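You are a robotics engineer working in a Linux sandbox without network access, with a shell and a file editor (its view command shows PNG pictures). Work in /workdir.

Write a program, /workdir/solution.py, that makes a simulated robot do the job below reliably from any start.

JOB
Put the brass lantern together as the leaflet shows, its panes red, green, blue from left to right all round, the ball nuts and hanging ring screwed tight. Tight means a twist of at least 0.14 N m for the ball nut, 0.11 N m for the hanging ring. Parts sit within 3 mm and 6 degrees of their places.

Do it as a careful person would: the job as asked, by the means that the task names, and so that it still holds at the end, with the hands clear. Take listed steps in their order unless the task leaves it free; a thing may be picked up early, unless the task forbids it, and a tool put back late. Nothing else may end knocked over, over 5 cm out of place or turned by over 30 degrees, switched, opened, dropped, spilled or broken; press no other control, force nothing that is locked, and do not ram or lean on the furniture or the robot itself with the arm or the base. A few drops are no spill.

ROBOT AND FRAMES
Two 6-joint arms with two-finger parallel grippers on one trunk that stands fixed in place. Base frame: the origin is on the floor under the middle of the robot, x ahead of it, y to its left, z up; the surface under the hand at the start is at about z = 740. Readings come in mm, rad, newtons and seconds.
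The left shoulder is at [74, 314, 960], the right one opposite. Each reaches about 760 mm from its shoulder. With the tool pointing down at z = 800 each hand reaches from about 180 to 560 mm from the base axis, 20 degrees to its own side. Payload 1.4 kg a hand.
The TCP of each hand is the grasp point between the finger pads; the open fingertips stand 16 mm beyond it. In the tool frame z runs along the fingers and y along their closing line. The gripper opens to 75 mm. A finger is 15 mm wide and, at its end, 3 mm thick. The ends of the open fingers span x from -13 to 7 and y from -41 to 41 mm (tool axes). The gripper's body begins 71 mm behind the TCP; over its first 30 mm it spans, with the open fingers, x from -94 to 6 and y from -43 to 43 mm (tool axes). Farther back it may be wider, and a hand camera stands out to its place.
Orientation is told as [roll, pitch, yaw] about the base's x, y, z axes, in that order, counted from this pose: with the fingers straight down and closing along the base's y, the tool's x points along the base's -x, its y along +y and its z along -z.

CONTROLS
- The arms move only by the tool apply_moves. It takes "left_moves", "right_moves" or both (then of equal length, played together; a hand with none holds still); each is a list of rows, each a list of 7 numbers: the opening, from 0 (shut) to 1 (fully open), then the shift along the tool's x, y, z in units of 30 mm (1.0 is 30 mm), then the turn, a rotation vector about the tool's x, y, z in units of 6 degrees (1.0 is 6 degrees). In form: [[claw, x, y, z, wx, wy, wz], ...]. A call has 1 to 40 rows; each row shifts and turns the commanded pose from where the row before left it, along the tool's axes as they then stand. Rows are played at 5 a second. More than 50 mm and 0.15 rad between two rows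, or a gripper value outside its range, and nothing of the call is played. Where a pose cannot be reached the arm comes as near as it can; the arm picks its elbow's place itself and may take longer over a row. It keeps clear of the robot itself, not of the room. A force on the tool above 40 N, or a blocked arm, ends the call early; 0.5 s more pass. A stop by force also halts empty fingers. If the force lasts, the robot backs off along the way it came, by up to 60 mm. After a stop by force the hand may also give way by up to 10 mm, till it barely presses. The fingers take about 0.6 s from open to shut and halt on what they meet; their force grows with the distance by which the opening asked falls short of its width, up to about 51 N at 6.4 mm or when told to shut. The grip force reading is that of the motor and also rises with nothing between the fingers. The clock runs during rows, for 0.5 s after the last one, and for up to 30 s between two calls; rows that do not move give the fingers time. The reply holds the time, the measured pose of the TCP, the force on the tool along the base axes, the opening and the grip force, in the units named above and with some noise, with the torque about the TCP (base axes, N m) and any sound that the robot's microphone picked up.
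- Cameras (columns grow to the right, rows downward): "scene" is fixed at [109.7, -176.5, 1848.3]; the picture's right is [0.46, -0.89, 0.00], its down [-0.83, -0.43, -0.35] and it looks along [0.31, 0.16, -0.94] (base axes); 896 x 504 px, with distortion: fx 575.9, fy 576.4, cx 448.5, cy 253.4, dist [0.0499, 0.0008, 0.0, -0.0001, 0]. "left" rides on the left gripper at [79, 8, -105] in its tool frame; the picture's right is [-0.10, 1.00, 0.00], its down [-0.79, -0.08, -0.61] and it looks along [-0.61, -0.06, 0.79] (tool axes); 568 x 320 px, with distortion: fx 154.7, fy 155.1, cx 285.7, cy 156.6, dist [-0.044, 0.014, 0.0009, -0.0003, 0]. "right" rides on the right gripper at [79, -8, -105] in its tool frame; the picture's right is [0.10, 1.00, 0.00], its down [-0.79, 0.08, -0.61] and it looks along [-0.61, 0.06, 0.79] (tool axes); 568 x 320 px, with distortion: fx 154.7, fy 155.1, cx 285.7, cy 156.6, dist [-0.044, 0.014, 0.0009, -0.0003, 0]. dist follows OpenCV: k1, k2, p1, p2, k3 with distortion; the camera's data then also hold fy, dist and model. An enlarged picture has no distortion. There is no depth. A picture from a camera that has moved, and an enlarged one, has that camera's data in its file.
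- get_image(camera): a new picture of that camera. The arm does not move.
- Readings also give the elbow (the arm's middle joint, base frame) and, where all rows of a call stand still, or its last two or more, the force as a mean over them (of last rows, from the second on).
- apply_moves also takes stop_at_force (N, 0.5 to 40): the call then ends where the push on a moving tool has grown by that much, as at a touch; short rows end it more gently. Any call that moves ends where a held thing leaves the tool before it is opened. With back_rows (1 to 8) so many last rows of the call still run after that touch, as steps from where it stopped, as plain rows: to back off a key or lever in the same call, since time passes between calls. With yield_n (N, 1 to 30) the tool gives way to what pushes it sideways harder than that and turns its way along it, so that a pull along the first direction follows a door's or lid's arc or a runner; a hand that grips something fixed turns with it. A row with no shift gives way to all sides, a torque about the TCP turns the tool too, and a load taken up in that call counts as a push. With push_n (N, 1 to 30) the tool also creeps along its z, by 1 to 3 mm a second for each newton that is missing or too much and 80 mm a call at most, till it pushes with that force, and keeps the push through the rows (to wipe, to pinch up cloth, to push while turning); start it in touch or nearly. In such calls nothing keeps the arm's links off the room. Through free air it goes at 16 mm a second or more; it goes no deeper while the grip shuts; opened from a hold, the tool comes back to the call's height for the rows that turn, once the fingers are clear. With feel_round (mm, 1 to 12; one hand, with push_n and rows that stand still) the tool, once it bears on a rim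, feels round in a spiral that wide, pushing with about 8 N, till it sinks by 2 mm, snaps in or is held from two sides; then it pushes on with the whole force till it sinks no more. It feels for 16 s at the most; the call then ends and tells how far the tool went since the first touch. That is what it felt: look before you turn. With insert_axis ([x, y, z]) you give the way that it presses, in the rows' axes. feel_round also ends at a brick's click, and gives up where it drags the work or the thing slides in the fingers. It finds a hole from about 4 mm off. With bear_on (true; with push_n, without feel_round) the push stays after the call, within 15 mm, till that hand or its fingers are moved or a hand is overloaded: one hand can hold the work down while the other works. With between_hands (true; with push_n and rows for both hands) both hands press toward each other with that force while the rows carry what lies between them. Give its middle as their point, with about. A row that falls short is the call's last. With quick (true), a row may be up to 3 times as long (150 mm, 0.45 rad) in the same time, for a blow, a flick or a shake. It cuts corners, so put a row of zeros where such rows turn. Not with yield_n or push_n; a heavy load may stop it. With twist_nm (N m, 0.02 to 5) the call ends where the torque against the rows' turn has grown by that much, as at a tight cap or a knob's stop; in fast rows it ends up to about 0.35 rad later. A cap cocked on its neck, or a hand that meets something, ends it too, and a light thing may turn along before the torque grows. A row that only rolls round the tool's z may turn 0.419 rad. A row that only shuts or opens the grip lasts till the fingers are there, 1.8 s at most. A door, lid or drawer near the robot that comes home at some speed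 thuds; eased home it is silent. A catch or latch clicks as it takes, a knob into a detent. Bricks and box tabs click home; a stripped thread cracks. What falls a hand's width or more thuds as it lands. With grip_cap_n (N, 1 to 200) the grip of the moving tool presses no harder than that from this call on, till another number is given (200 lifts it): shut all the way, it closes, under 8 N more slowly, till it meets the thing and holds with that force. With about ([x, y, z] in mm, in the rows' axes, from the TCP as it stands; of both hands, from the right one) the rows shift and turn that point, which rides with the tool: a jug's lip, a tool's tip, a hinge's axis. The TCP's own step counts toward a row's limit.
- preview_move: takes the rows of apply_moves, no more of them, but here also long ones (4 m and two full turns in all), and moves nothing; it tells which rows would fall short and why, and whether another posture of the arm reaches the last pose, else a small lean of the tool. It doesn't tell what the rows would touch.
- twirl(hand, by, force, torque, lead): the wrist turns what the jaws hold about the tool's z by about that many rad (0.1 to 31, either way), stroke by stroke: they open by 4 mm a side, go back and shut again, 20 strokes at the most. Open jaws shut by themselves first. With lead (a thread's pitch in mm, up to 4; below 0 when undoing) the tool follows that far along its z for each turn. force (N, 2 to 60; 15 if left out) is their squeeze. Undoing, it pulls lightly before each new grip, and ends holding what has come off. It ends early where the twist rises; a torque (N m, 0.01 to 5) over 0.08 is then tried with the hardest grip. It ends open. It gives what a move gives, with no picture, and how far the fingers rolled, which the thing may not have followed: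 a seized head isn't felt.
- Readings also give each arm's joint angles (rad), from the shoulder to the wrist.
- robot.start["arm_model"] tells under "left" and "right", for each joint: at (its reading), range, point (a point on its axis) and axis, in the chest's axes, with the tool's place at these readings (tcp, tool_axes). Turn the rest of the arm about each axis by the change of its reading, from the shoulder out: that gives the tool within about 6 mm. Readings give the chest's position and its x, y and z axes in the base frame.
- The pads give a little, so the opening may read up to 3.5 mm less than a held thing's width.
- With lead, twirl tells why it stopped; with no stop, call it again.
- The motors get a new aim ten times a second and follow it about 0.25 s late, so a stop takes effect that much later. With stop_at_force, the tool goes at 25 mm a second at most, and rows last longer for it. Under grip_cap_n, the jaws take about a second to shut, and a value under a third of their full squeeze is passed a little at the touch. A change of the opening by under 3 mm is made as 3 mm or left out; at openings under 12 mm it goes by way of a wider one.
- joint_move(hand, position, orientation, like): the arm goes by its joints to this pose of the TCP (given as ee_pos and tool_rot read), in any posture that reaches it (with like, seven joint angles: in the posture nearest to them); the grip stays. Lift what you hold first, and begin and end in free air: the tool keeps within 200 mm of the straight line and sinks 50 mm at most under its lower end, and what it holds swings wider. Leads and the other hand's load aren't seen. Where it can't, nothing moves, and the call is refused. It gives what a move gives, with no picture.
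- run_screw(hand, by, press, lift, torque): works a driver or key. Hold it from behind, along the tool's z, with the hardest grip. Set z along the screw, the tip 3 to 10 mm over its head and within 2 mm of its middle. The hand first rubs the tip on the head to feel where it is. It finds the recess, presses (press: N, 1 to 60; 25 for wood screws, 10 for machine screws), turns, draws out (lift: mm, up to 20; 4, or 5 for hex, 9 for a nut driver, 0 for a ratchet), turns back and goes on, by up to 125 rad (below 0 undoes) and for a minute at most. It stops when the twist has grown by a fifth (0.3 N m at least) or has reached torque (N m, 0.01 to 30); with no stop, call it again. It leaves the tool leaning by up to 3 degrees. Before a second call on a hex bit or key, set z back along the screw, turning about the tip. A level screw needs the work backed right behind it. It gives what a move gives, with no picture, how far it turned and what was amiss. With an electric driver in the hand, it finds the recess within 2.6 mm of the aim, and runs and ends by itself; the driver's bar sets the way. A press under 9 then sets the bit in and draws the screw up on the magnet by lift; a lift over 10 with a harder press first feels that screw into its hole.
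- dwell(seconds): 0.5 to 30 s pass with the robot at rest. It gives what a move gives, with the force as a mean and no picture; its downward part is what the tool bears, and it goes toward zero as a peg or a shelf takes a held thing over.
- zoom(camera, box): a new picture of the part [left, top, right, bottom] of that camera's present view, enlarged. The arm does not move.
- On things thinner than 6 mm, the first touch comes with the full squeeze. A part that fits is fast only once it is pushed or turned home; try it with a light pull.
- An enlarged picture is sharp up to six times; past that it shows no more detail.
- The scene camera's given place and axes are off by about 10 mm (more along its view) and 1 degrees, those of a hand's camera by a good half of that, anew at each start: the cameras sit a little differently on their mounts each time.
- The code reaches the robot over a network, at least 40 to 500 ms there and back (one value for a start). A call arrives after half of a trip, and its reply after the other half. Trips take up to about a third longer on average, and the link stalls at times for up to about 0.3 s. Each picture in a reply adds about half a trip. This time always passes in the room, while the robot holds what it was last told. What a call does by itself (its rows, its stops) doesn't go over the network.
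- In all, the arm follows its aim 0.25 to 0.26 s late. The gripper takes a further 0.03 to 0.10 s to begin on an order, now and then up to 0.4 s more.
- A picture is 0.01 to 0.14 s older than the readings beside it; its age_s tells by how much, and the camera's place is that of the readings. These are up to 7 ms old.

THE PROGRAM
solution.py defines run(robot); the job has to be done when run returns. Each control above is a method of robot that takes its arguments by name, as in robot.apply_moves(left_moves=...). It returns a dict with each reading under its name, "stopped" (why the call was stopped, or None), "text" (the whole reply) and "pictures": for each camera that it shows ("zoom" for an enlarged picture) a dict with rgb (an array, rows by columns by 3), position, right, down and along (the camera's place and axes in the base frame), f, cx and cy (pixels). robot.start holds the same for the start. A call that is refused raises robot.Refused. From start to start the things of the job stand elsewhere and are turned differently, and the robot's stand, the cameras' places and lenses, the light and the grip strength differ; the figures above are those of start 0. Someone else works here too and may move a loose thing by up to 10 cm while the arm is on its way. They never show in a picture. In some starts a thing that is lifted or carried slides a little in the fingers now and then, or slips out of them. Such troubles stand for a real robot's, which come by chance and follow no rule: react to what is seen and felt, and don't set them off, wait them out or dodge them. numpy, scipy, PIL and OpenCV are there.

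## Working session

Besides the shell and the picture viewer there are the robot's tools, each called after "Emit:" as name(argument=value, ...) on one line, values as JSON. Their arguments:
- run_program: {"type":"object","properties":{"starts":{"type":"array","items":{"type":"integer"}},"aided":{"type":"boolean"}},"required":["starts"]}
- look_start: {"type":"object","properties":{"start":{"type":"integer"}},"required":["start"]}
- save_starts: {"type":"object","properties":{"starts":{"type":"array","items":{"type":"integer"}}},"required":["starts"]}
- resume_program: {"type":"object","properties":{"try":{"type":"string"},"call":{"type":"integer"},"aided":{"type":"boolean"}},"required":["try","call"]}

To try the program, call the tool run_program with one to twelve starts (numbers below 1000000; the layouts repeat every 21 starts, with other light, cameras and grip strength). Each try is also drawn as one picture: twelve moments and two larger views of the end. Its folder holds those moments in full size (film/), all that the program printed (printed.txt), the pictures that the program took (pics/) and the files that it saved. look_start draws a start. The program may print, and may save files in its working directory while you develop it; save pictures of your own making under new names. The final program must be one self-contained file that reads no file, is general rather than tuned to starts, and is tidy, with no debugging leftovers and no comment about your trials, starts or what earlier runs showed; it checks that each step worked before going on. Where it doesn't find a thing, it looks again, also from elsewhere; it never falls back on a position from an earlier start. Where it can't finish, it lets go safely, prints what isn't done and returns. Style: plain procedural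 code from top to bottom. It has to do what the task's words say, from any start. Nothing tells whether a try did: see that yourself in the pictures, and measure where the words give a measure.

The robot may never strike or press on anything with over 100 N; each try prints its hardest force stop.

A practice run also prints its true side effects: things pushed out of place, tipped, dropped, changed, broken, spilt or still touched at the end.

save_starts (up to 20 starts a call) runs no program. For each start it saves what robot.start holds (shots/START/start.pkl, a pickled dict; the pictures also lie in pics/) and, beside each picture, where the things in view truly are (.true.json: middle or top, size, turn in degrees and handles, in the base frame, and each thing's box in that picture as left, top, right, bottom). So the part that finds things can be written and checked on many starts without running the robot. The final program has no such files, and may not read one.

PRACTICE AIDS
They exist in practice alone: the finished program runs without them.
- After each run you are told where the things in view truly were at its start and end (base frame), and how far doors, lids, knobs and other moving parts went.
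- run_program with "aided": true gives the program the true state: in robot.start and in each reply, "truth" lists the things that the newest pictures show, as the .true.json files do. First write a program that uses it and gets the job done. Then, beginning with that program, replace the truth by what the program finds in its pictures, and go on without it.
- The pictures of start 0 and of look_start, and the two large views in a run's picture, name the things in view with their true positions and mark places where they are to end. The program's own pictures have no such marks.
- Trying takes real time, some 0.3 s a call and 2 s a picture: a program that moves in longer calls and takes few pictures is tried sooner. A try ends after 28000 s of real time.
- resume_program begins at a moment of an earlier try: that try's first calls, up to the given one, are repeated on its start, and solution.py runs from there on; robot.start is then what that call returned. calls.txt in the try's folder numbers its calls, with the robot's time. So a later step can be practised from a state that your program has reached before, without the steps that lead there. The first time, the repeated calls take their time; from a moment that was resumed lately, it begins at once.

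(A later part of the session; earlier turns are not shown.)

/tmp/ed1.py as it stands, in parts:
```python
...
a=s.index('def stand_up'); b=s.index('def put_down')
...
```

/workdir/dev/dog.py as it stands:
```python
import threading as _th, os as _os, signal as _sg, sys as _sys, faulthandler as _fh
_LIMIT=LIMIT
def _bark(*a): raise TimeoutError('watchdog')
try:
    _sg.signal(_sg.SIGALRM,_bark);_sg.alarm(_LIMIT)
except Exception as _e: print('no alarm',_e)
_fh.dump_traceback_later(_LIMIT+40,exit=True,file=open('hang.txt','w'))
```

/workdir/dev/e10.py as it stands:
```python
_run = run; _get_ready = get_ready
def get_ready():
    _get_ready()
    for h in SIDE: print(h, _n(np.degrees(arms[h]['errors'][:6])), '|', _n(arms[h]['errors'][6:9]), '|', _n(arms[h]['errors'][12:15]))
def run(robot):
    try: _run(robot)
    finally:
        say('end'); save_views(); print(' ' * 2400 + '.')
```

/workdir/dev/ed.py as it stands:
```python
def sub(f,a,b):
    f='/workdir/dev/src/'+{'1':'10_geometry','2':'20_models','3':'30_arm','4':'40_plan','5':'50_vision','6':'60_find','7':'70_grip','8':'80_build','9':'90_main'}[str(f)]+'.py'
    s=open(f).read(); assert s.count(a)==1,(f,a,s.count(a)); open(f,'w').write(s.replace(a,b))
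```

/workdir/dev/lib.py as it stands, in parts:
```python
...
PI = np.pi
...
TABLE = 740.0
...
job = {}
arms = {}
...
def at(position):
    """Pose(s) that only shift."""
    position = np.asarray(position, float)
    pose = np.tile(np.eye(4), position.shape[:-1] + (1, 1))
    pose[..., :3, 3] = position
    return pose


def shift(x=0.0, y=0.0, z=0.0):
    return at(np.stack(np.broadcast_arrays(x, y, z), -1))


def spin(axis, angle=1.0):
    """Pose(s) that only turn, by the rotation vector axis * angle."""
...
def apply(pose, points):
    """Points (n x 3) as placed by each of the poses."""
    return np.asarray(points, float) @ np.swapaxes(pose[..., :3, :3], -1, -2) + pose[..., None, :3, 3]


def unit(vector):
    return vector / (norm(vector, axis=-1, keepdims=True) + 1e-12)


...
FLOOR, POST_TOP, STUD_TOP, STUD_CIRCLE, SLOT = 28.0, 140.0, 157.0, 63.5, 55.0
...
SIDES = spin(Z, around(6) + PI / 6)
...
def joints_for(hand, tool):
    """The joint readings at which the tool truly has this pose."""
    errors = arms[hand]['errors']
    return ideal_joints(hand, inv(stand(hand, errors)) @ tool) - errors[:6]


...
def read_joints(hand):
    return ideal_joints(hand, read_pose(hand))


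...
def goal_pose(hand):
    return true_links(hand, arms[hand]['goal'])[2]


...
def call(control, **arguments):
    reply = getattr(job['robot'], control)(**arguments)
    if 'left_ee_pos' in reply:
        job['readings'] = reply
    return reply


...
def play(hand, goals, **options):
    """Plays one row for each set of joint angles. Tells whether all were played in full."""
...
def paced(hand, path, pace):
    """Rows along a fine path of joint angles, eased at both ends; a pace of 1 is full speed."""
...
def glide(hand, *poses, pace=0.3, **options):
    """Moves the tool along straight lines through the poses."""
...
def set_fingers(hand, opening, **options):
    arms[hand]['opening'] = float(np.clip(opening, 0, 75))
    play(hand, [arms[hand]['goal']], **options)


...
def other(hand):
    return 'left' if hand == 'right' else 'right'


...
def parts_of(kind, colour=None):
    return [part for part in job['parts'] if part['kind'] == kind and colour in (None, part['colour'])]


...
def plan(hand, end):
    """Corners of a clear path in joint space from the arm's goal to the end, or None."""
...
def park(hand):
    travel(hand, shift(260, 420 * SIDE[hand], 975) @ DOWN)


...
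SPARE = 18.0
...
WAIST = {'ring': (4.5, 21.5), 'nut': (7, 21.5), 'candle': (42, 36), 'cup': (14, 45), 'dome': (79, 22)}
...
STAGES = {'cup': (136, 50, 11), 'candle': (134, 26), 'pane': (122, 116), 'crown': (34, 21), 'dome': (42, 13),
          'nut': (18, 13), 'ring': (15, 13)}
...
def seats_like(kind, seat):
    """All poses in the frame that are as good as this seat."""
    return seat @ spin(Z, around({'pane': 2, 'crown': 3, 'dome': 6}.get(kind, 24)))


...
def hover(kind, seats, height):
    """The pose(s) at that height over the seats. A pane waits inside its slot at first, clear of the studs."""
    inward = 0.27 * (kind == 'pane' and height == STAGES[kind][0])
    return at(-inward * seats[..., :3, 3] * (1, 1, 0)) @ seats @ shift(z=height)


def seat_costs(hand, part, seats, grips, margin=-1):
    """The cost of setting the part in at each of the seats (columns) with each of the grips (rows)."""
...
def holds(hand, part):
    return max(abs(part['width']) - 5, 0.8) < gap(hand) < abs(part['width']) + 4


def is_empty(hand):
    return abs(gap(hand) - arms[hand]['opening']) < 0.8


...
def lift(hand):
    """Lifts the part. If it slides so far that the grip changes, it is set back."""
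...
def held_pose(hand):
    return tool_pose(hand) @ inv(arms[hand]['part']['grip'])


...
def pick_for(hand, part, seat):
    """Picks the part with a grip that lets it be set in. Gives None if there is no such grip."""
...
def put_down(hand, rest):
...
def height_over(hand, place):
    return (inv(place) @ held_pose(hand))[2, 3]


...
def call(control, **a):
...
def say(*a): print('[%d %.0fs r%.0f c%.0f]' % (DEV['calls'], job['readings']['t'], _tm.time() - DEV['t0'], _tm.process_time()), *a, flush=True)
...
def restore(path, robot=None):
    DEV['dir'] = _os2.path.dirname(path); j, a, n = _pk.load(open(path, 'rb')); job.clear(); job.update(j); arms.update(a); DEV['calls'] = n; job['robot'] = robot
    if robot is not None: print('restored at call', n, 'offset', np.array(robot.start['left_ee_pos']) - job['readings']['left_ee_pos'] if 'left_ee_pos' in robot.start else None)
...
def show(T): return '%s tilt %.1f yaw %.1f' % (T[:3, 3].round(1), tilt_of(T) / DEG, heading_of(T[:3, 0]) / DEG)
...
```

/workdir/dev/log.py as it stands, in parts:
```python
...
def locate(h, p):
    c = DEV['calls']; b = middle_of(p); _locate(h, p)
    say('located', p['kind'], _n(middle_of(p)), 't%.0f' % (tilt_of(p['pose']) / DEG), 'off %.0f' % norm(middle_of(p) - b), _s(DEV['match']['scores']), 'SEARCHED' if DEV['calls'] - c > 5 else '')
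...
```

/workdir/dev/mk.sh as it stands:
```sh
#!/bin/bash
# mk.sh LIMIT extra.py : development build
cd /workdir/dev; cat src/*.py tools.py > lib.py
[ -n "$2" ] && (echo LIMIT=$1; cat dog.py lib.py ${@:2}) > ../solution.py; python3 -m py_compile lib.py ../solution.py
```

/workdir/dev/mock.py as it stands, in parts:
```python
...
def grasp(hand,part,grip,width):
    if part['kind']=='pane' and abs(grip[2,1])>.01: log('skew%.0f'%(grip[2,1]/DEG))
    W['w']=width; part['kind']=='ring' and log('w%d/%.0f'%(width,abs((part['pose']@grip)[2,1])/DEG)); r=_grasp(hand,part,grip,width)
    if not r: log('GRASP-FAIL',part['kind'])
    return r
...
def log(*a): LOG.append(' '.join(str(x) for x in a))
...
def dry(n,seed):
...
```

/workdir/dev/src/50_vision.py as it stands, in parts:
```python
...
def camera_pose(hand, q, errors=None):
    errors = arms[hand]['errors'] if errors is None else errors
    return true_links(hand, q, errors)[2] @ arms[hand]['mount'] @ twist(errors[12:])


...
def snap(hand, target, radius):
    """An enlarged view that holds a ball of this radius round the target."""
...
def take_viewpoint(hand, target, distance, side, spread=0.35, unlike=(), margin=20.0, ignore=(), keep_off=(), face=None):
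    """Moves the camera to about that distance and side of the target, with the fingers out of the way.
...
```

```bash
cd /workdir/dev; python3 - <<'EOF'
from ed import sub
sub(8,"'ring': (9, 6, 0)}","'ring': (9, 4.5, 0)}")
sub(8,'''    top, down = goal_pose(hand), shift(z=entry - 8 - height_over(hand, place))
    for attempt in range(7):
        aside = spin(Z, 2.4 * attempt) @ shift(0.5 * attempt ** 0.5) @ spin(Z, -2.4 * attempt) @ top
        glide(hand, *[aside, aside][:2 * attempt], down @ aside, pace=0.1)
        if height_over(hand, place) < max(entry - 3.5, end + 1):
            return True
''','''    top, down, drift = goal_pose(hand), shift(z=entry - 8 - height_over(hand, place)), np.zeros(3)
    for attempt in range(7):
        offset = 0.6 * attempt ** 0.5 * spin(Z, 2.4 * attempt)[:3, 0]
        aside = at(offset - drift) @ top
        glide(hand, *[aside, aside][:2 * attempt], down @ aside, pace=0.1)
        if height_over(hand, place) < max(entry - 3.5, end + 1):
            return True
        drift += np.clip((held_pose(hand) - place)[:3, 3] - offset, -1.5, 1.5) * (1, 1, 0) / (attempt + 1.5)
''')
sub(7,'''    flat_ring = part['kind'] == 'ring' and part['pose'][2, 2] < -0.15 and not part.get('slipped')
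''','')
sub(7,'''    for by_loop, brushed in [(True, ())] * int(flat_ring) + [(False, ()), (False, small)] * (part['kind'] in WAIST):
''','''    for by_loop, brushed in [(False, ()), (False, small)] * (part['kind'] in WAIST) + [(True, small)] * (part['kind'] == 'ring'):
''')
sub(7,'''            done = grasp(hand, part, grip, width) and lift(hand) and put_down(hand, rest)
            part['slipped'] = by_loop and not done
            return
''','''            if grasp(hand, part, grip, width) and lift(hand):
                put_down(hand, rest)
            return
''')
sub(7,'''    glide(hand, shift(z=-2) @ tool, pace=0.15)
''','''    tips = apply(tool, [(x, y, 16) for x in (-6, 7.5) for y in (-20, 20)])[:, 2].min()
    glide(hand, shift(z=max(-2, TABLE + 2 - tips)) @ tool, pace=0.15)
''')
EOF
bash mk.sh
cat > t43.py <<'EOF'
import mock,lib,sys
from mock import *
_w=lib.watch
def w(hand,target,face):
    r=_w(hand,target,face)
    if face is not None:
        v=camera_pose(hand,read_joints(hand))[:3,3]-target
        log('a%.0f e%.0f d%.0f'%(np.degrees(np.arcsin(abs(unit(v)@face))),np.degrees(np.arcsin(unit(v)[2])),norm(v)))
    return r
lib.watch=w
for n in sys.argv[2:]: dry(int(n),int(sys.argv[1]))
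EOF
ls ../shots | tr '\n' ' '; export ONLY=pane,ring; (timeout 550 python3 t43.py 1 0 1 2 3 4 5 6 7 8 9 > /tmp/m1.txt 2>&1 &  timeout 550 python3 t43.py 2 10 11 12 13 14 15 16 17 18 19 > /tmp/m2.txt 2>&1; wait); cat /tmp/m1.txt /tmp/m2.txt | sed 's/pull \[[^]]*\]//g' | cut -c1-260
```

```text
0 1 10 11 12 13 14 15 16 17 18 19 2 3 4 5 52 6 7 8 9 0 q4 [4, -4]   |pa a68 e12 d291 |pa a37 e32 d288 |pa a70 e19 d280 |pa a54 e25 d281 |pa a29 e39 d248 |pa a63 e23 d251 |ri w21/0 up18 w21/0 sim 460 cpu 32
1 q4 [-2, 2]   |pa a51 e36 d231 |pa a39 e26 d309 |pa a66 e22 d289 |pa a52 e22 d315 |pa a37 e40 d238 |pa a62 e26 d256 |ri w21/0 up18 w21/0 sim 459 cpu 31
2 q4 [4, -4]   |pa a61 e13 d256 |pa a52 e15 d280 |pa a66 e22 d303 |pa a53 e17 d318 |pa a39 e15 d279 |pa a69 e21 d234 |ri w21/0 up100 w21/0 up18 w21/0 sim 489 cpu 33
3 q4 [2, -4]   |pa a64 e16 d244 |pa a46 e28 d276 |pa a50 e31 d238 |pa a54 e6 d280 |pa a52 e31 d263 |pa a61 e26 d229 |ri w21/0 up100 w21/0 up18 w21/0 sim 487 cpu 34
4 q4 [-2, -4]   |pa a76 e6 d291 |pa a41 e34 d254 |pa a53 e23 d246 |pa a48 e24 d286 |pa a37 e40 d310 |pa a58 e30 d231 |ri w21/0 up18 w21/0 sim 464 cpu 32
5 q4 [2, 2]   |pa a71 e16 d299 |pa a40 e29 d308 |pa a71 e19 d303 |pa a53 e21 d313 |pa a34 e50 d320 |pa a66 e21 d276 |ri w21/0 sim 433 cpu 26
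6 q4 [4, -2]   |pa a51 e22 d218 |pa a50 e18 d238 |pa a62 e28 d282 |pa a53 e18 d287 |pa a42 e30 d248 |pa a66 e22 d252 |ri w21/0 up18 w21/0 sim 457 cpu 32
7 q4 [2, -4]  |pa a61 e20 d297 |pa a42 e29 d302 |pa a63 e27 d307 |pa a52 e19 d306 |pa a44 e15 d307 |pa a63 e24 d277 |ri w21/0 sim 421 cpu 23
8 q4 [-4, -2]   |pa a54 e24 d257 |pa a41 e31 d316 |pa a54 e24 d278 |pa a48 e22 d299 |pa a38 e12 d304 |pa a64 e14 d230 |ri w21/26 up100 w21/0 up18 w21/0 sim 492 cpu 33
9 q4 [2, -2]   |pa a54 e24 d243 |pa a40 e28 d286 |pa a60 e29 d263 |pa a52 e22 d313 |pa a38 e38 d273 |pa a62 e26 d295 |ri w21/0 up18 w21/0 sim 456 cpu 33
10 q4 [4, -4]   |pa skew-10 a73 e12 d244 |pa a55 e8 d310 |pa a48 e25 d280 |pa skew5 a65 e23 d244 |pa a50 e20 d312 |pa skew5 a44 e30 d252 |ri w21/0 up18 w21/0 sim 466 cpu 37
11 q4 [-4, 2]   |pa a58 e25 d263 |pa a55 e28 d252 |pa a66 e24 d310 |pa a52 e24 d290 |pa a28 e32 d279 |pa a66 e20 d259 |ri w21/0 up100 w21/0 up18 w21/0 sim 492 cpu 33
12 q4 [-4, -2]   |pa a54 e24 d257 |pa a53 e16 d270 |pa a67 e23 d266 |pa a54 e28 d282 |pa a44 e15 d305 |pa a61 e29 d214 |ri w21/0 up100 w21/0 up18 w21/0 sim 504 cpu 33
13 q4 [-4, -2]   |pa a69 e21 d254 |pa a67 e20 d282 |pa a49 e24 d229 |pa a67 e21 d258 |pa a51 e25 d303 |pa a33 e18 d220 |ri plan-FAIL left ring w21/15 up100 w21/0 up18 w21/0 sim 495 cpu 39
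14 q4 [-4, 2]   |pa a68 e15 d226 |pa a52 e17 d258 |pa a56 e21 d247 |pa a53 e23 d289 |pa a44 e11 d298 |pa a66 e24 d220 |ri w21/15 up100 w21/0 up18 w21/0 sim 498 cpu 31
15 q4 [2, -4]   |pa a64 e12 d287 |pa a50 e13 d276 |pa plan-FAIL right pane a71 e19 d273 |pa a53 e21 d285 |pa a31 e23 d309 |pa a70 e17 d226 |ri w21/0 up100 w21/0 up18 w21/0 sim 493 cpu 40
16 q4 [4, 2]   |pa a72 e12 d266 |pa a37 e28 d275 |pa a64 e24 d284 |pa a50 e33 d294 |pa a28 e29 d284 |pa a51 e36 d218 |ri w21/15 up100 w21/0 up18 w21/0 sim 496 cpu 34
17 q4 [-2, -2]   |pa a63 e3 d237 |pa a55 e16 d253 |pa a69 e20 d268 |pa a50 e22 d258 |pa a45 e36 d314 |pa a63 e25 d239 |ri w21/15 up100 w21/0 up18 w21/0 sim 490 cpu 33
18 q4 [2, 2]   |pa a58 e22 d323 |pa a48 e16 d284 |pa plan-FAIL right pane a64 e24 d268 |pa a54 e24 d310 |pa a25 e47 d296 |pa a63 e26 d225 |ri w21/0 up100 w21/0 up18 w21/0 sim 502 cpu 34
19 q4 [2, -4]   |pa a65 e14 d263 |pa a39 e29 d289 |pa a54 e31 d261 |pa a51 e20 d302 |pa a25 e48 d291 |pa a68 e21 d257 |ri w21/0 sim 433 cpu 14
```

```bash
cd /workdir/dev; grep -l restore e*.py; cat e11.py | head -30; grep checkpoint ../runs/019_start20/printed.txt | tr '\n' ' '
```

```text
e8.py
e9.py
_grips_on = grips_on; DEV['cup'] = (9, -1)
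def grips_on(kind):
    if kind != 'cup': return _grips_on(kind)
    yaw = around(24); return grip_poses(shift(z=24), yaw, -0.25, DEV['cup'][0]) @ shift(DEV['cup'][1]), 0 * yaw
def in_hand(hand, part):
    T = held_pose(hand); c = (T @ shift(z=12))[:3, 3]
    views = [snap(e, c, 45) for e in (hand, other(hand))]
    b = loose_body('cup', T, 4., 6 * DEG); fit(views, [b], (8, 6, 4, 3, 2, 1.4, 1, 1), [.01, 2.])
    P = inv(tool_pose(hand)) @ b['pose'] @ shift(z=24)
    return 'gap %.1f rim %s pitch %.1f roll %.1f sc %s' % (gap(hand), _n(P[:3, 3]), np.degrees(np.arcsin(P[0, 2])), np.degrees(np.arcsin(P[1, 2])), _s(b['scores']))
def cup_trials(variants):
    part = parts_of('cup')[0]; hand = 'right'; _holds = holds
    for depth, xoff, cmd in variants:
        DEV['cup'] = depth, xoff; WIDTH['cup'] = 8 - cmd
        locate(hand, part); grips, own = grips_on('cup'); costs = pick_costs(hand, part, grips, -29)
        costs += seat_costs(hand, part, seats_like('cup', shift(z=FLOOR)), grips).min(1)
        globals()['holds'] = lambda h, p: True
        ok = grasp(hand, part, grips[costs.argmin()], 8 - cmd); globals()['holds'] = _holds
        if not ok: continue
        tool = goal_pose(hand); out = ['z-lag %.1f gap %.1f' % (tool_pose(hand)[2, 3] - (part['pose'] @ part['grip'])[2, 3], gap(hand))]
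        glide(hand, shift(z=22) @ tool, pace=.2)
        watch('left', held_pose(hand)[:3, 3]); out.append(in_hand(hand, part))
        glide(hand, shift(0, 0, 45) @ tool, shift(0, 0, 22) @ tool, shift(-12, 0, 22) @ tool, shift(z=22) @ tool, pace=.9); out.append('then %.1f' % gap(hand))
        glide(hand, shift(z=2) @ tool, pace=.15); let_go(hand, 11, 45 * Z)
        say('CUP', depth, xoff, cmd, ' | '.join(out))
    WIDTH['cup'] = -29; DEV['cup'] = (9, -1)
def assemble():
    V = [(6, 1, 37), (9, -1, 37), (12, -1, 37), (12, -1, 32), (15, -1, 34), (9, -1, 34)]
    try:
        cup_trials([V[(DEV['start'] + k) % 6] for k in range(4)]); install_next('cup', shift(z=FLOOR))
[107 249s r329 c41] checkpoint 1cup [139 305s r386 c43] checkpoint 2candle [172 355s r442 c45] checkpoint 3pane [214 417s r520 c48] checkpoint 4pane [245 475s r594 c51] checkpoint 5pane [276 530s r657 c54] checkpoint 6pane [309 590s r725 c57] checkpoint 7pane [343 645s r786 c59] checkpoint 8pane [378 703s r859 c62] checkpoint 9crown [407 754s r924 c64] checkpoint 10nut [513 954s r1186 c69] checkpoint 11nut [604 1121s r1393 c75] checkpoint 12nut [713 1338s r1658 c85] checkpoint 13dome [746 1390s r1722 c89] checkpoint 14ring 
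```

View /workdir/runs/019_start58/film.png

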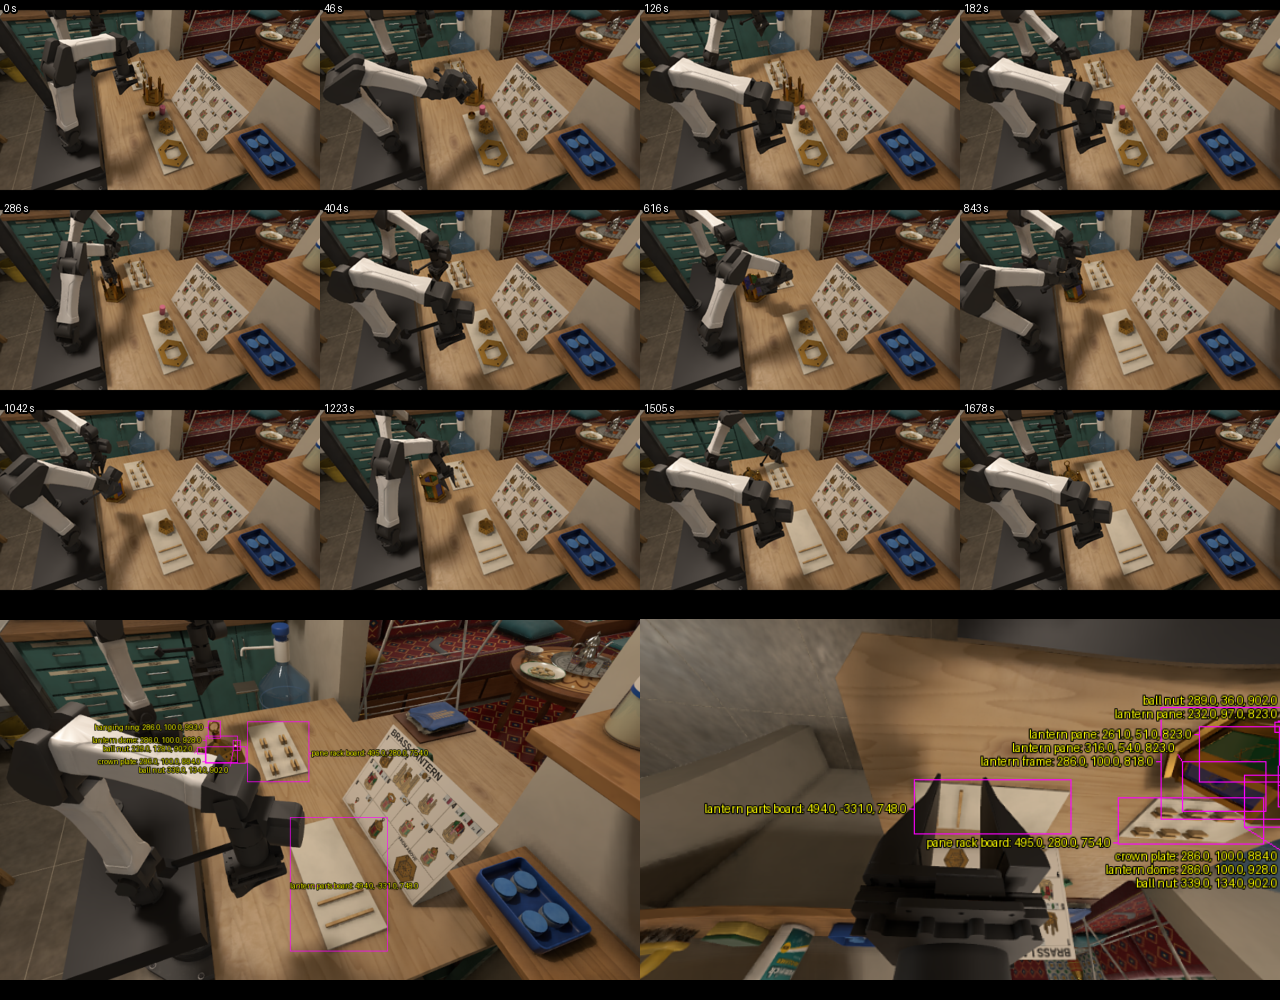

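```bash
cd /workdir/dev; cat e9.py | head -20; python3 - <<'EOF'
from ed import sub
sub(7,'''    if part is not None and is_empty(hand):
        part['pose'], arms[hand]['part'] = shift(*held_pose(hand)[:2, 3], TABLE), None
''','''    if part is not None and not holds(hand, part):
        call('dwell', seconds=1)
        if is_empty(hand):
            part['pose'], arms[hand]['part'] = shift(*held_pose(hand)[:2, 3], TABLE), None
''')
EOF
cat > e13.py <<'EOF'
def drop(part, seat, rows):
    hand = 'left' if part['kind'] in ('pane', 'nut', 'ring') else 'right'
    park(other(hand)); locate(hand, part)
    if not pick_for(hand, part, seat): return say('no pick')
    seats = seats_like(part['kind'], seat); seat = seats[seat_costs(hand, part, seats, part['grip'][None])[0].argmin()]
    c = plan(hand, joints_for(hand, shift(z=4) @ job['frame']['pose'] @ hover(part['kind'], seat, STAGES[part['kind']][0]) @ part['grip']))
    goals = [q for a, b in zip(c, c[1:]) for q in paced(hand, np.linspace(a, b, 40), .6)]
    play(hand, goals[:rows]); say('DROP', part['kind'], show(held_pose(hand)))
    set_fingers(hand, abs(part['width'] + SPARE), grip_cap_n=200); arms[hand]['part'] = None; call('dwell', seconds=2)
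    glide(hand, shift(z=60) @ goal_pose(hand)); park(hand)
def run(robot):
    restore('/workdir/runs/019_start20/cp_1cup.pkl', robot)
    drop(parts_of('cup')[0], shift(z=FLOOR), 5); drop(parts_of('candle')[0], shift(z=FLOOR + 3), 5)
    for k, p in enumerate(sorted(parts_of('pane'), key=lambda p: p['pose'][0, 3])[:2]): drop(p, SIDES[0] @ shift(SLOT, 0, FLOOR) @ spin(Z, PI / 2), 5)
    drop(parts_of('crown')[0], shift(z=POST_TOP), 5); drop(parts_of('dome')[0], shift(z=POST_TOP), 5)
    for h, y in (('left', 280), ('right', -280)):
        s = np.array([450, y, 760.]); take_viewpoint(h, s, 350, (-1, 0, 1.7), .2); snap(h, s, 200)
EOF
bash mk.sh 1500 log.py e13.py
```

```text
def tr(name, near):
    ts = [t for t in DEV['truth'] if t['name'] == NAMES[name]]
    t = min(ts, key=lambda t: norm(np.array(t['centre']) - near)) if ts else {}
    return {k: t.get(k) for k in ('centre', 'yaw', 'tilt')}
def screw(hand, part, seat, place):
    checkpoint('screw'); say('sweep', np.degrees(sweep(hand, place, 5)))
    first, span = sweep(hand, place, 5); span = min(span - 0.1, 3.5); first -= 0.05
    yaw = heading_of((inv(place) @ tool_pose(hand) @ DOWN)[:3, 0]); yaw = first - (first - yaw) % (2 * PI); h = height_over(hand, place); W = WIDTH[part['kind']]
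    squeeze = 15; tight = 0
    for stroke in range(16):
        if stroke or yaw < first - 1:
            set_fingers(hand, W + 9); roll(hand, place, (yaw, first), (h, h)); yaw = first
            settle(hand, place @ shift(z=h + 19) @ spin(Z, yaw) @ DOWN)
            base, found = measure(hand, part, place @ shift(z=h), (place @ shift(z=h))[:3, 3]); place = base['pose'] @ seat
            e = six(inv(place) @ found['pose']); job['frame']['pose'] = base['pose']
            say('stroke', stroke, 'nut', e.round(2), np.array(found['scores']), 'tool', six(inv(place @ shift(z=h + 19) @ spin(Z, yaw) @ DOWN) @ tool_pose(hand)).round(1), 'frame', show(base['pose']), tr('nut', place[:3, 3]), tr('frame', place[:3, 3]))
            if stroke > 1 and abs(h - e[2]) < 0.25 and h < 1: tight += 1; squeeze = (15, 15, 30, 60, 60)[tight]
            if tight == 4: break
            h = e[2]
            set_fingers(hand, 0, grip_cap_n=squeeze)
```

Emit:
resume_program(try="019_start20", call=107)

```text
start 20: the program ran to its end; ended at 455 s after 111 calls; force stops 0; side effects: none; picture: runs/020_start20/film.png
truly, at the start (base frame, mm): lantern frame middle [530.0, -20.0, 818.0], turned -90.0 degrees; lantern pane middle [455.0, 310.0, 803.0], turned -90.0 degrees; lantern pane middle [455.0, 225.0, 803.0], turned -90.0 degrees; lantern pane middle [535.0, 310.0, 803.0], turned -90.0 degrees; lantern pane middle [455.0, 140.0, 803.0], turned -90.0 degrees; lantern pane middle [535.0, 225.0, 803.0], turned -90.0 degrees; lantern pane middle [535.0, 140.0, 803.0], turned -90.0 degrees; candle cup middle [452.0, -170.0, 760.0], turned -90.0 degrees; lantern candle middle [568.0, -166.0, 780.0], turned 156.0 degrees; crown plate middle [495.0, -438.0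, 760.0], turned -90.0 degrees; lantern dome middle [495.0, -277.0, 795.0], turned -60.0 degrees; ball nut middle [431.0, 379.0, 759.0], turned -68.0 degrees; ball nut middle [450.0, 435.0, 762.0], turned -90.0 degrees; ball nut middle [633.0, 347.0, 750.0], turned 173.0 degrees; hanging ring middle [530.0, 407.0, 756.0], turned -102.0 degrees; lantern parts board middle [495.0, -330.0, 748.0], turned -90.0 degrees
truly, at the end (base frame, mm): lantern frame middle [289.0, 103.0, 818.0], turned -92.0 degrees; lantern pane middle [455.0, 310.0, 803.0], turned -90.0 degrees; lantern pane middle [436.0, 88.0, 750.0], turned -129.0 degrees; lantern pane middle [535.0, 310.0, 803.0], turned -90.0 degrees; lantern pane middle [386.0, 49.0, 742.0], turned -38.0 degrees; lantern pane middle [535.0, 225.0, 803.0], turned -90.0 degrees; lantern pane middle [535.0, 140.0, 803.0], turned -90.0 degrees; candle cup middle [468.0, -101.0, 752.0], turned -73.0 degrees; lantern candle middle [533.0, -118.0, 763.0], turned 169.0 degrees; crown plate middle [529.0, -393.0, 758.0], turned -67.0 degrees; lantern dome middle [491.0, -195.0, 805.0], turned -55.0 degrees; ball nut middle [431.0, 379.0, 759.0], turned -68.0 degrees; ball nut middle [450.0, 435.0, 762.0], turned -90.0 degrees; ball nut middle [633.0, 347.0, 750.0], turned 173.0 degrees; hanging ring middle [530.0, 407.0, 756.0], turned -102.0 degrees; lantern parts board middle [495.0, -330.0, 748.0], turned -90.0 degrees
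truly, parts that move: water pump slides from 0 (shut) to 24 (open) mm: -0 at the start, -0 to -0 on the way, -0 at the end
restored at call 107 offset [ 0.   0.  -0.2]
[112 259s r175 c1] located cup 441.8 -171.5 760.6 t1 off 4 62/59 
[118 272s r185 c1] grasp r cup gap 26.6 60 nudge -0.3 0.5 -0.4 fit -0.3 0.1 0.5 -0.4 -0.1 -0.0 p15
[120 276s r189 c1] DROP cup [ 446.6 -100.8  831.3] tilt 4.9 yaw 14.6
[129 294s r203 c2] located candle 560.2 -168.9 779.8 t1 off 4 59/62 
[136 305s r212 c2] grasp r candle gap 35.0 62 nudge -0.1 1.5 -0.0 fit -1.0 -0.1 0.9 -0.3 -0.1 -0.0 p18
[138 309s r217 c2] DROP candle [513.1 -79.  818.6] tilt 0.9 yaw 13.5
[147 327s r232 c3] located pane 451.1 139.2 800.7 t0 off 2 60/61 
[155 341s r242 c3] grasp l pane gap 4.1 68 nudge -1.5 0.1 -0.0 fit -1.2 0.2 -0.2 0.1 -0.2 -0.5 p17
[157 345s r248 c3] DROP pane [425.6 122.8 848.2] tilt 4.8 yaw 105.5
   ~ heard: thud
[166 363s r263 c4] located pane 451.4 223.8 800.7 t0 off 2 64/65 
[172 374s r271 c4] grasp l pane gap 4.3 69 nudge -1.1 -0.5 0.8 fit -0.6 0.2 -0.5 -0.1 -0.1 -0.5 p17
[174 379s r277 c5] DROP pane [396.8 187.1 852.8] tilt 2.4 yaw 106.4
   ~ heard: thud
[183 396s r291 c5] located crown 483.2 -441.1 758.4 t0 off 2 69/71 
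[190 406s r300 c5] grasp r crown gap 27.8 68 nudge 0.0 0.6 0.3 fit 0.3 -0.3 -0.9 0.1 -0.2 0.1 p1
[192 411s r305 c6] DROP crown [ 521.5 -379.2  864.3] tilt 6.2 yaw 44.6
[201 426s r317 c6] located dome 485.5 -275.5 794.4 t0 off 5 55/60 
[208 437s r324 c6] grasp r dome gap 20.9 58 nudge 0.6 0.3 0.9 fit -0.3 -0.2 -0.1 -0.2 -0.1 -0.3 p29
[210 441s r328 c7] DROP dome [ 498.  -184.3  838.2] tilt 4.0 yaw 18.0
```

```bash
cd /workdir/runs/020_start20; rm -f /tmp/a.png; python3 -c "
import cv2,glob,numpy as np
P=sorted(glob.glob('pics/*_zoom.png'))[-2:]
cv2.imwrite('/tmp/a.png',cv2.resize(np.hstack([cv2.imread(p) for p in P]),None,fx=1.5,fy=1.5))"
```

```text
(no output)
```

View /tmp/a.png

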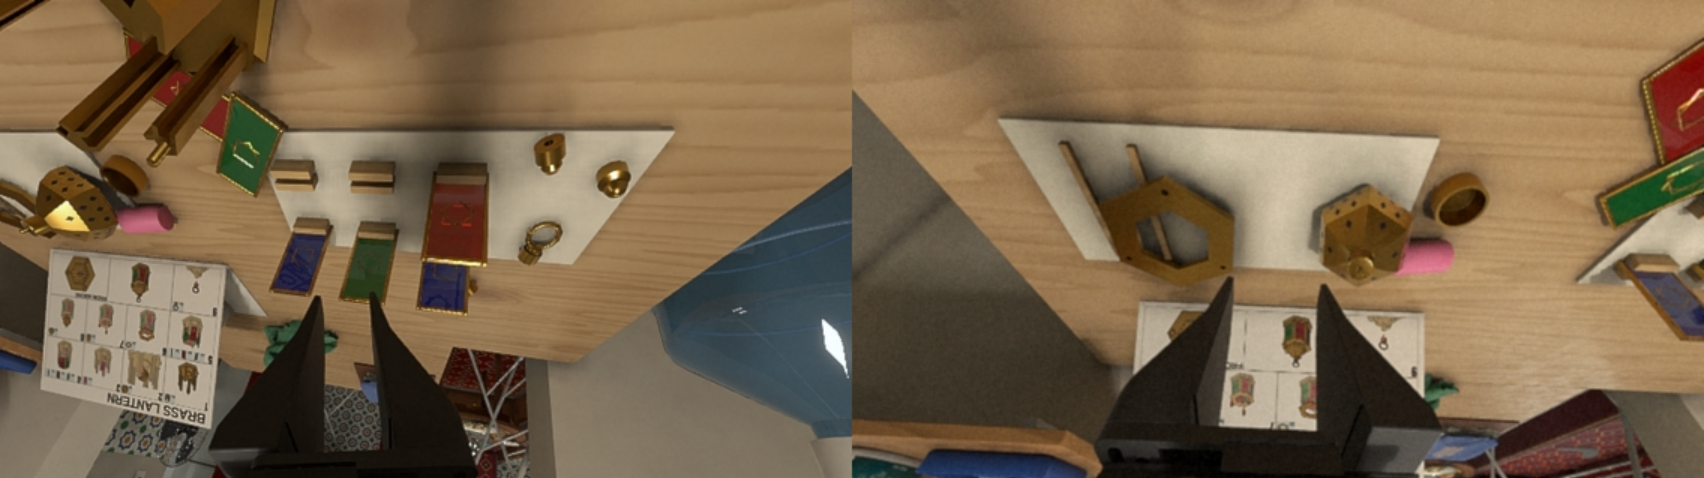

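```bash
cd /workdir/dev; bash mk.sh 3600 log.py e10.py
```

```text
(no output)
```

Emit:
run_program(starts=[100,101,102,103,104,105,106,107,108,109,110,111])

```text
start 100: the program ran to its end; ended at 1658 s after 864 calls; force stops 0; side effects: none; picture: runs/021_start100/film.png
truly, at the start (base frame, mm): lantern frame middle [530.0, -20.0, 818.0], turned -90.0 degrees; lantern pane middle [455.0, 310.0, 803.0], turned -90.0 degrees; lantern pane middle [455.0, 225.0, 803.0], turned -90.0 degrees; lantern pane middle [535.0, 310.0, 803.0], turned -90.0 degrees; lantern pane middle [455.0, 140.0, 803.0], turned -90.0 degrees; lantern pane middle [535.0, 225.0, 803.0], turned -90.0 degrees; lantern pane middle [535.0, 140.0, 803.0], turned -90.0 degrees; candle cup middle [467.0, -174.0, 760.0], turned -93.0 degrees; lantern candle middle [538.0, -170.0, 780.0], turned -90.0 degrees; crown plate middle [495.0, -438.0, 760.0], turned -90.0 degrees; lantern dome middle [519.0, -281.0, 795.0], turned -48.0 degrees; ball nut middle [471.0, 389.0, 759.0], turned -171.0 degrees; ball nut middle [466.0, 457.0, 759.0], turned -18.0 degrees; ball nut middle [525.0, 380.0, 762.0], turned -90.0 degrees; hanging ring middle [563.0, 420.0, 754.0], turned -78.0 degrees; lantern parts board middle [495.0, -330.0, 748.0], turned -90.0 degrees
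truly, at the end (base frame, mm): lantern frame middle [288.0, 99.0, 818.0], turned -84.0 degrees; lantern pane middle [311.0, 149.0, 823.0], turned -23.0 degrees; lantern pane middle [320.0, 54.0, 823.0], turned 35.0 degrees; lantern pane middle [233.0, 92.0, 823.0], turned -84.0 degrees; lantern pane middle [266.0, 48.0, 823.0], turned -23.0 degrees; lantern pane middle [256.0, 143.0, 823.0], turned 35.0 degrees; candle cup middle [288.0, 99.0, 780.0], turned 9.0 degrees; lantern candle middle [288.0, 99.0, 804.0], turned -99.0 degrees; crown plate middle [287.0, 99.0, 884.0], turned -84.0 degrees; lantern dome middle [287.0, 99.0, 928.0], turned -26.0 degrees; ball nut middle [339.0, 136.0, 902.0], turned -158.0 degrees; ball nut middle [230.0, 124.0, 902.0], turned -97.0 degrees; ball nut middle [295.0, 36.0, 902.0], turned -136.0 degrees; hanging ring middle [287.0, 99.0, 993.0], turned -162.0 degrees; lantern parts board middle [495.0, -330.0, 748.0], turned -90.0 degrees; pane rack board middle [495.0, 280.0, 754.0], turned -90.0 degrees
truly, parts that move: water pump slides from 0 (shut) to 24 (open) mm: -0 at the start, -0 to -0 on the way, -0 at the end
3 WIDE
[862 1649s r2027 c108] SEATED ring
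The lantern is put together.
[864 1658s r2035 c109] end
                                                                                                                                                                                                                                                                                                                                                                                                                                                                                                                                                                                                                                                                                                                                                                                                                                                                                                                                                                                                                                                                                                                                                                                                                                                                                                                                                                                                                                                                                                                                                                                                                                                                                                                                                                                                                                                                                                                                                                                                                                                                                                                                                                                                                                                                                                                                                                                                                                        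                                                        .

start 101: the program ran to its end; ended at 872 s after 459 calls; force stops 0; side effects: none; picture: runs/021_start101/film.png
truly, at the start (base frame, mm): lantern frame middle [530.0, -20.0, 818.0], turned -90.0 degrees; lantern pane middle [455.0, 310.0, 803.0], turned -90.0 degrees; lantern pane middle [455.0, 225.0, 803.0], turned -90.0 degrees; lantern pane middle [535.0, 310.0, 803.0], turned -90.0 degrees; lantern pane middle [455.0, 140.0, 803.0], turned -90.0 degrees; lantern pane middle [535.0, 225.0, 803.0], turned -90.0 degrees; lantern pane middle [535.0, 140.0, 803.0], turned -90.0 degrees; candle cup middle [436.0, -152.0, 760.0], turned 70.0 degrees; lantern candle middle [549.0, -166.0, 780.0], turned -90.0 degrees; crown plate middle [505.0, -434.0, 760.0], turned -90.0 degrees; lantern dome middle [505.0, -273.0, 795.0], turned -60.0 degrees; ball nut middle [450.0, 380.0, 762.0], turned -90.0 degrees; ball nut middle [498.0, 393.0, 759.0], turned -128.0 degrees; ball nut middle [558.0, 371.0, 759.0], turned 149.0 degrees; hanging ring middle [546.0, 471.0, 749.0], turned 91.0 degrees; lantern parts board middle [505.0, -326.0, 748.0], turned -90.0 degrees
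truly, at the end (base frame, mm): lantern frame middle [278.0, 100.0, 818.0], turned -83.0 degrees; lantern pane middle [332.0, 107.0, 823.0], turned -83.0 degrees; lantern pane middle [300.0, 150.0, 823.0], turned -23.0 degrees; lantern pane middle [311.0, 56.0, 823.0], turned -144.0 degrees; lantern pane middle [223.0, 93.0, 823.0], turned -83.0 degrees; lantern pane middle [535.0, 225.0, 803.0], turned -90.0 degrees; lantern pane middle [245.0, 144.0, 823.0], turned 36.0 degrees; candle cup middle [278.0, 100.0, 780.0], turned 168.0 degrees; lantern candle middle [279.0, 100.0, 804.0], turned -24.0 degrees; crown plate middle [505.0, -434.0, 760.0], turned -90.0 degrees; lantern dome middle [505.0, -273.0, 795.0], turned -60.0 degrees; ball nut middle [450.0, 380.0, 762.0], turned -90.0 degrees; ball nut middle [498.0, 393.0, 759.0], turned -128.0 degrees; ball nut middle [558.0, 371.0, 759.0], turned 149.0 degrees; hanging ring middle [546.0, 471.0, 749.0], turned 91.0 degrees; lantern parts board middle [505.0, -326.0, 748.0], turned -90.0 degrees
truly, parts that move: water pump slides from 0 (shut) to 24 (open) mm: -0 at the start, -0 to -0 on the way, -0 at the end
found: pane. Not built in: crown, dome, pane, pane, ring, nut, nut, nut.
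[459 872s r1065 c78] end
                                                                                                                                                                                                                                                                                                                                                                                                                                                                                                                                                                                                                                                                                                                                                                                                                                                                                                                                                                                                                                                                                                                                                                                                                                                                                                                                                                                                                                                                                                                                                                                                                                                                                                                                                                                                                                                                                                                                                                                                                                                                                                                                                                                                                                                                                                                                                                                                                                                                       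                         .

start 102: the program ran to its end; ended at 1970 s after 907 calls; force stops 0; side effects: none; picture: runs/021_start102/film.png
truly, at the start (base frame, mm): lantern frame middle [530.0, 30.0, 818.0], turned -90.0 degrees; lantern pane middle [455.0, 360.0, 803.0], turned -90.0 degrees; lantern pane middle [455.0, 275.0, 803.0], turned -90.0 degrees; lantern pane middle [535.0, 360.0, 803.0], turned -90.0 degrees; lantern pane middle [455.0, 190.0, 803.0], turned -90.0 degrees; lantern pane middle [535.0, 275.0, 803.0], turned -90.0 degrees; lantern pane middle [535.0, 190.0, 803.0], turned -90.0 degrees; candle cup middle [439.0, -107.0, 760.0], turned 156.0 degrees; lantern candle middle [538.0, -120.0, 780.0], turned -90.0 degrees; crown plate middle [495.0, -388.0, 760.0], turned -90.0 degrees; lantern dome middle [495.0, -227.0, 795.0], turned -60.0 degrees; ball nut middle [450.0, 430.0, 762.0], turned -90.0 degrees; ball nut middle [412.0, 486.0, 754.0], turned -165.0 degrees; ball nut middle [525.0, 430.0, 762.0], turned -90.0 degrees; hanging ring middle [541.0, 466.0, 756.0], turned -5.0 degrees; lantern parts board middle [495.0, -280.0, 748.0], turned -90.0 degrees
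truly, at the end (base frame, mm): lantern frame middle [277.0, 103.0, 818.0], turned -84.0 degrees; lantern pane middle [332.0, 109.0, 823.0], turned -83.0 degrees; lantern pane middle [309.0, 58.0, 823.0], turned -144.0 degrees; lantern pane middle [223.0, 98.0, 823.0], turned 96.0 degrees; lantern pane middle [255.0, 52.0, 823.0], turned -24.0 degrees; candle cup middle [277.0, 103.0, 780.0], turned -91.0 degrees; lantern candle middle [278.0, 103.0, 804.0], turned -24.0 degrees; crown plate middle [278.0, 103.0, 884.0], turned 36.0 degrees; lantern dome middle [278.0, 103.0, 928.0], turned -27.0 degrees; ball nut middle [219.0, 129.0, 902.0], turned -76.0 degrees; ball nut middle [329.0, 140.0, 902.0], turned -102.0 degrees; ball nut middle [284.0, 40.0, 902.0], turned -167.0 degrees; hanging ring middle [278.0, 103.0, 993.0], turned -161.0 degrees; pane rack board middle [495.0, 330.0, 754.0], turned -90.0 degrees; lantern parts board middle [495.0, -280.0, 748.0], turned -90.0 degrees
46/46 
[905 1961s r2291 c109] SEATED ring
The lantern is put together.
[907 1970s r2297 c110] end
                                                                                                                                                                                                                                                                                                                                                                                                                                                                                                                                                                                                                                                                                                                                                                                                                                                                                                                                                                                                                                                                                                                                                                                                                                                                                                                                               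                                                                                                                                                                                                                                                                                                                                                                                                                                                                                                                                                                                                                                                                                                                                                                                                                                                                                                                                                                                                                                                                                                                                                 .

start 103: the program ran to its end; ended at 1840 s after 917 calls; force stops 0; side effects: none; picture: runs/021_start103/film.png
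truly, at the start (base frame, mm): lantern frame middle [530.0, -120.0, 818.0], turned -90.0 degrees; lantern pane middle [455.0, 210.0, 803.0], turned -90.0 degrees; lantern pane middle [455.0, 125.0, 803.0], turned -90.0 degrees; lantern pane middle [535.0, 210.0, 803.0], turned -90.0 degrees; lantern pane middle [455.0, 40.0, 803.0], turned -90.0 degrees; lantern pane middle [535.0, 125.0, 803.0], turned -90.0 degrees; lantern pane middle [535.0, 40.0, 803.0], turned -90.0 degrees; candle cup middle [453.0, -274.0, 760.0], turned -92.0 degrees; lantern candle middle [529.0, -303.0, 780.0], turned 71.0 degrees; crown plate middle [488.0, -543.0, 760.0], turned -92.0 degrees; lantern dome middle [438.0, -367.0, 795.0], turned -84.0 degrees; ball nut middle [409.0, 317.0, 754.0], turned 133.0 degrees; ball nut middle [393.0, 341.0, 751.0], turned -166.0 degrees; ball nut middle [469.0, 284.0, 759.0], turned -157.0 degrees; hanging ring middle [525.0, 335.0, 774.0], turned -90.0 degrees; lantern parts board middle [491.0, -435.0, 748.0], turned -92.0 degrees
truly, at the end (base frame, mm): lantern frame middle [288.0, 94.0, 818.0], turned -77.0 degrees; lantern pane middle [341.0, 107.0, 823.0], turned -76.0 degrees; lantern pane middle [304.0, 147.0, 823.0], turned -17.0 degrees; lantern pane middle [325.0, 54.0, 823.0], turned 43.0 degrees; lantern pane middle [234.0, 82.0, 823.0], turned -76.0 degrees; lantern pane middle [271.0, 41.0, 823.0], turned -16.0 degrees; lantern pane middle [250.0, 135.0, 823.0], turned 43.0 degrees; candle cup middle [287.0, 95.0, 780.0], turned 6.0 degrees; lantern candle middle [287.0, 96.0, 804.0], turned 133.0 degrees; crown plate middle [288.0, 95.0, 884.0], turned 43.0 degrees; lantern dome middle [288.0, 95.0, 928.0], turned 41.0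 degrees; ball nut middle [227.0, 112.0, 902.0], turned -162.0 degrees; ball nut middle [334.0, 138.0, 902.0], turned 91.0 degrees; ball nut middle [302.0, 32.0, 902.0], turned -170.0 degrees; hanging ring middle [288.0, 95.0, 993.0], turned 26.0 degrees; lantern parts board middle [491.0, -435.0, 748.0], turned -92.0 degrees
truly, parts that move: water pump slides from 0 (shut) to 24 (open) mm: -0 at the start, -0 to -0 on the way, -0 at the end
47/48 
[915 1831s r2186 c113] SEATED ring
The lantern is put together.
[917 1840s r2191 c114] end
                                                                                                                                                                                                                                                                                                                                                                                                                                                                                                                                                                                                                                                                                                                                                                                                                                                                                                                                                                                                                                                                                                                                                                                                                                                                                                                                                                                                                                                                                                                                                                                                                                                                                                                                                                                                                                                                                                                         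                                                                                                                                                                                                                                                                                                                                                                                                                                                                                                                                                                       .

start 104: the program ran to its end; ended at 1477 s after 852 calls; force stops 0; side effects: none; picture: runs/021_start104/film.png
truly, at the start (base frame, mm): lantern frame middle [530.0, -20.0, 818.0], turned -90.0 degrees; lantern pane middle [455.0, 310.0, 803.0], turned -90.0 degrees; lantern pane middle [455.0, 225.0, 803.0], turned -90.0 degrees; lantern pane middle [535.0, 310.0, 803.0], turned -90.0 degrees; lantern pane middle [455.0, 140.0, 803.0], turned -90.0 degrees; lantern pane middle [535.0, 225.0, 803.0], turned -90.0 degrees; lantern pane middle [535.0, 140.0, 803.0], turned -90.0 degrees; candle cup middle [452.0, -170.0, 760.0], turned -90.0 degrees; lantern candle middle [568.0, -166.0, 780.0], turned 156.0 degrees; crown plate middle [495.0, -438.0, 760.0], turned -90.0 degrees; lantern dome middle [495.0, -277.0, 795.0], turned -60.0 degrees; ball nut middle [431.0, 379.0, 759.0], turned -68.0 degrees; ball nut middle [450.0, 435.0, 762.0], turned -90.0 degrees; ball nut middle [633.0, 347.0, 750.0], turned 173.0 degrees; hanging ring middle [530.0, 407.0, 756.0], turned -102.0 degrees; lantern parts board middle [495.0, -330.0, 748.0], turned -90.0 degrees
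truly, at the end (base frame, mm): lantern frame middle [289.0, 101.0, 818.0], turned -95.0 degrees; lantern pane middle [321.0, 146.0, 823.0], turned -35.0 degrees; lantern pane middle [312.0, 51.0, 823.0], turned -155.0 degrees; lantern pane middle [235.0, 106.0, 823.0], turned -95.0 degrees; lantern pane middle [258.0, 56.0, 823.0], turned -34.0 degrees; lantern pane middle [266.0, 151.0, 823.0], turned 25.0 degrees; candle cup middle [289.0, 102.0, 780.0], turned -2.0 degrees; lantern candle middle [288.0, 102.0, 804.0], turned -152.0 degrees; crown plate middle [289.0, 101.0, 884.0], turned 25.0 degrees; lantern dome middle [289.0, 101.0, 928.0], turned 83.0 degrees; ball nut middle [346.0, 128.0, 902.0], turned -96.0 degrees; ball nut middle [237.0, 137.0, 902.0], turned -100.0 degrees; ball nut middle [283.0, 38.0, 902.0], turned -119.0 degrees; hanging ring middle [289.0, 101.0, 993.0], turned -157.0 degrees; lantern parts board middle [495.0, -330.0, 748.0], turned -90.0 degrees; pane rack board middle [495.0, 280.0, 754.0], turned -90.0 degrees
truly, parts that move: water pump slides from 0 (shut) to 24 (open) mm: -0 at the start, -0 to -0 on the way, -0 at the end
7 WIDE
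[850 1468s r1894 c104] SEATED ring
The lantern is put together.
[852 1476s r1900 c105] end
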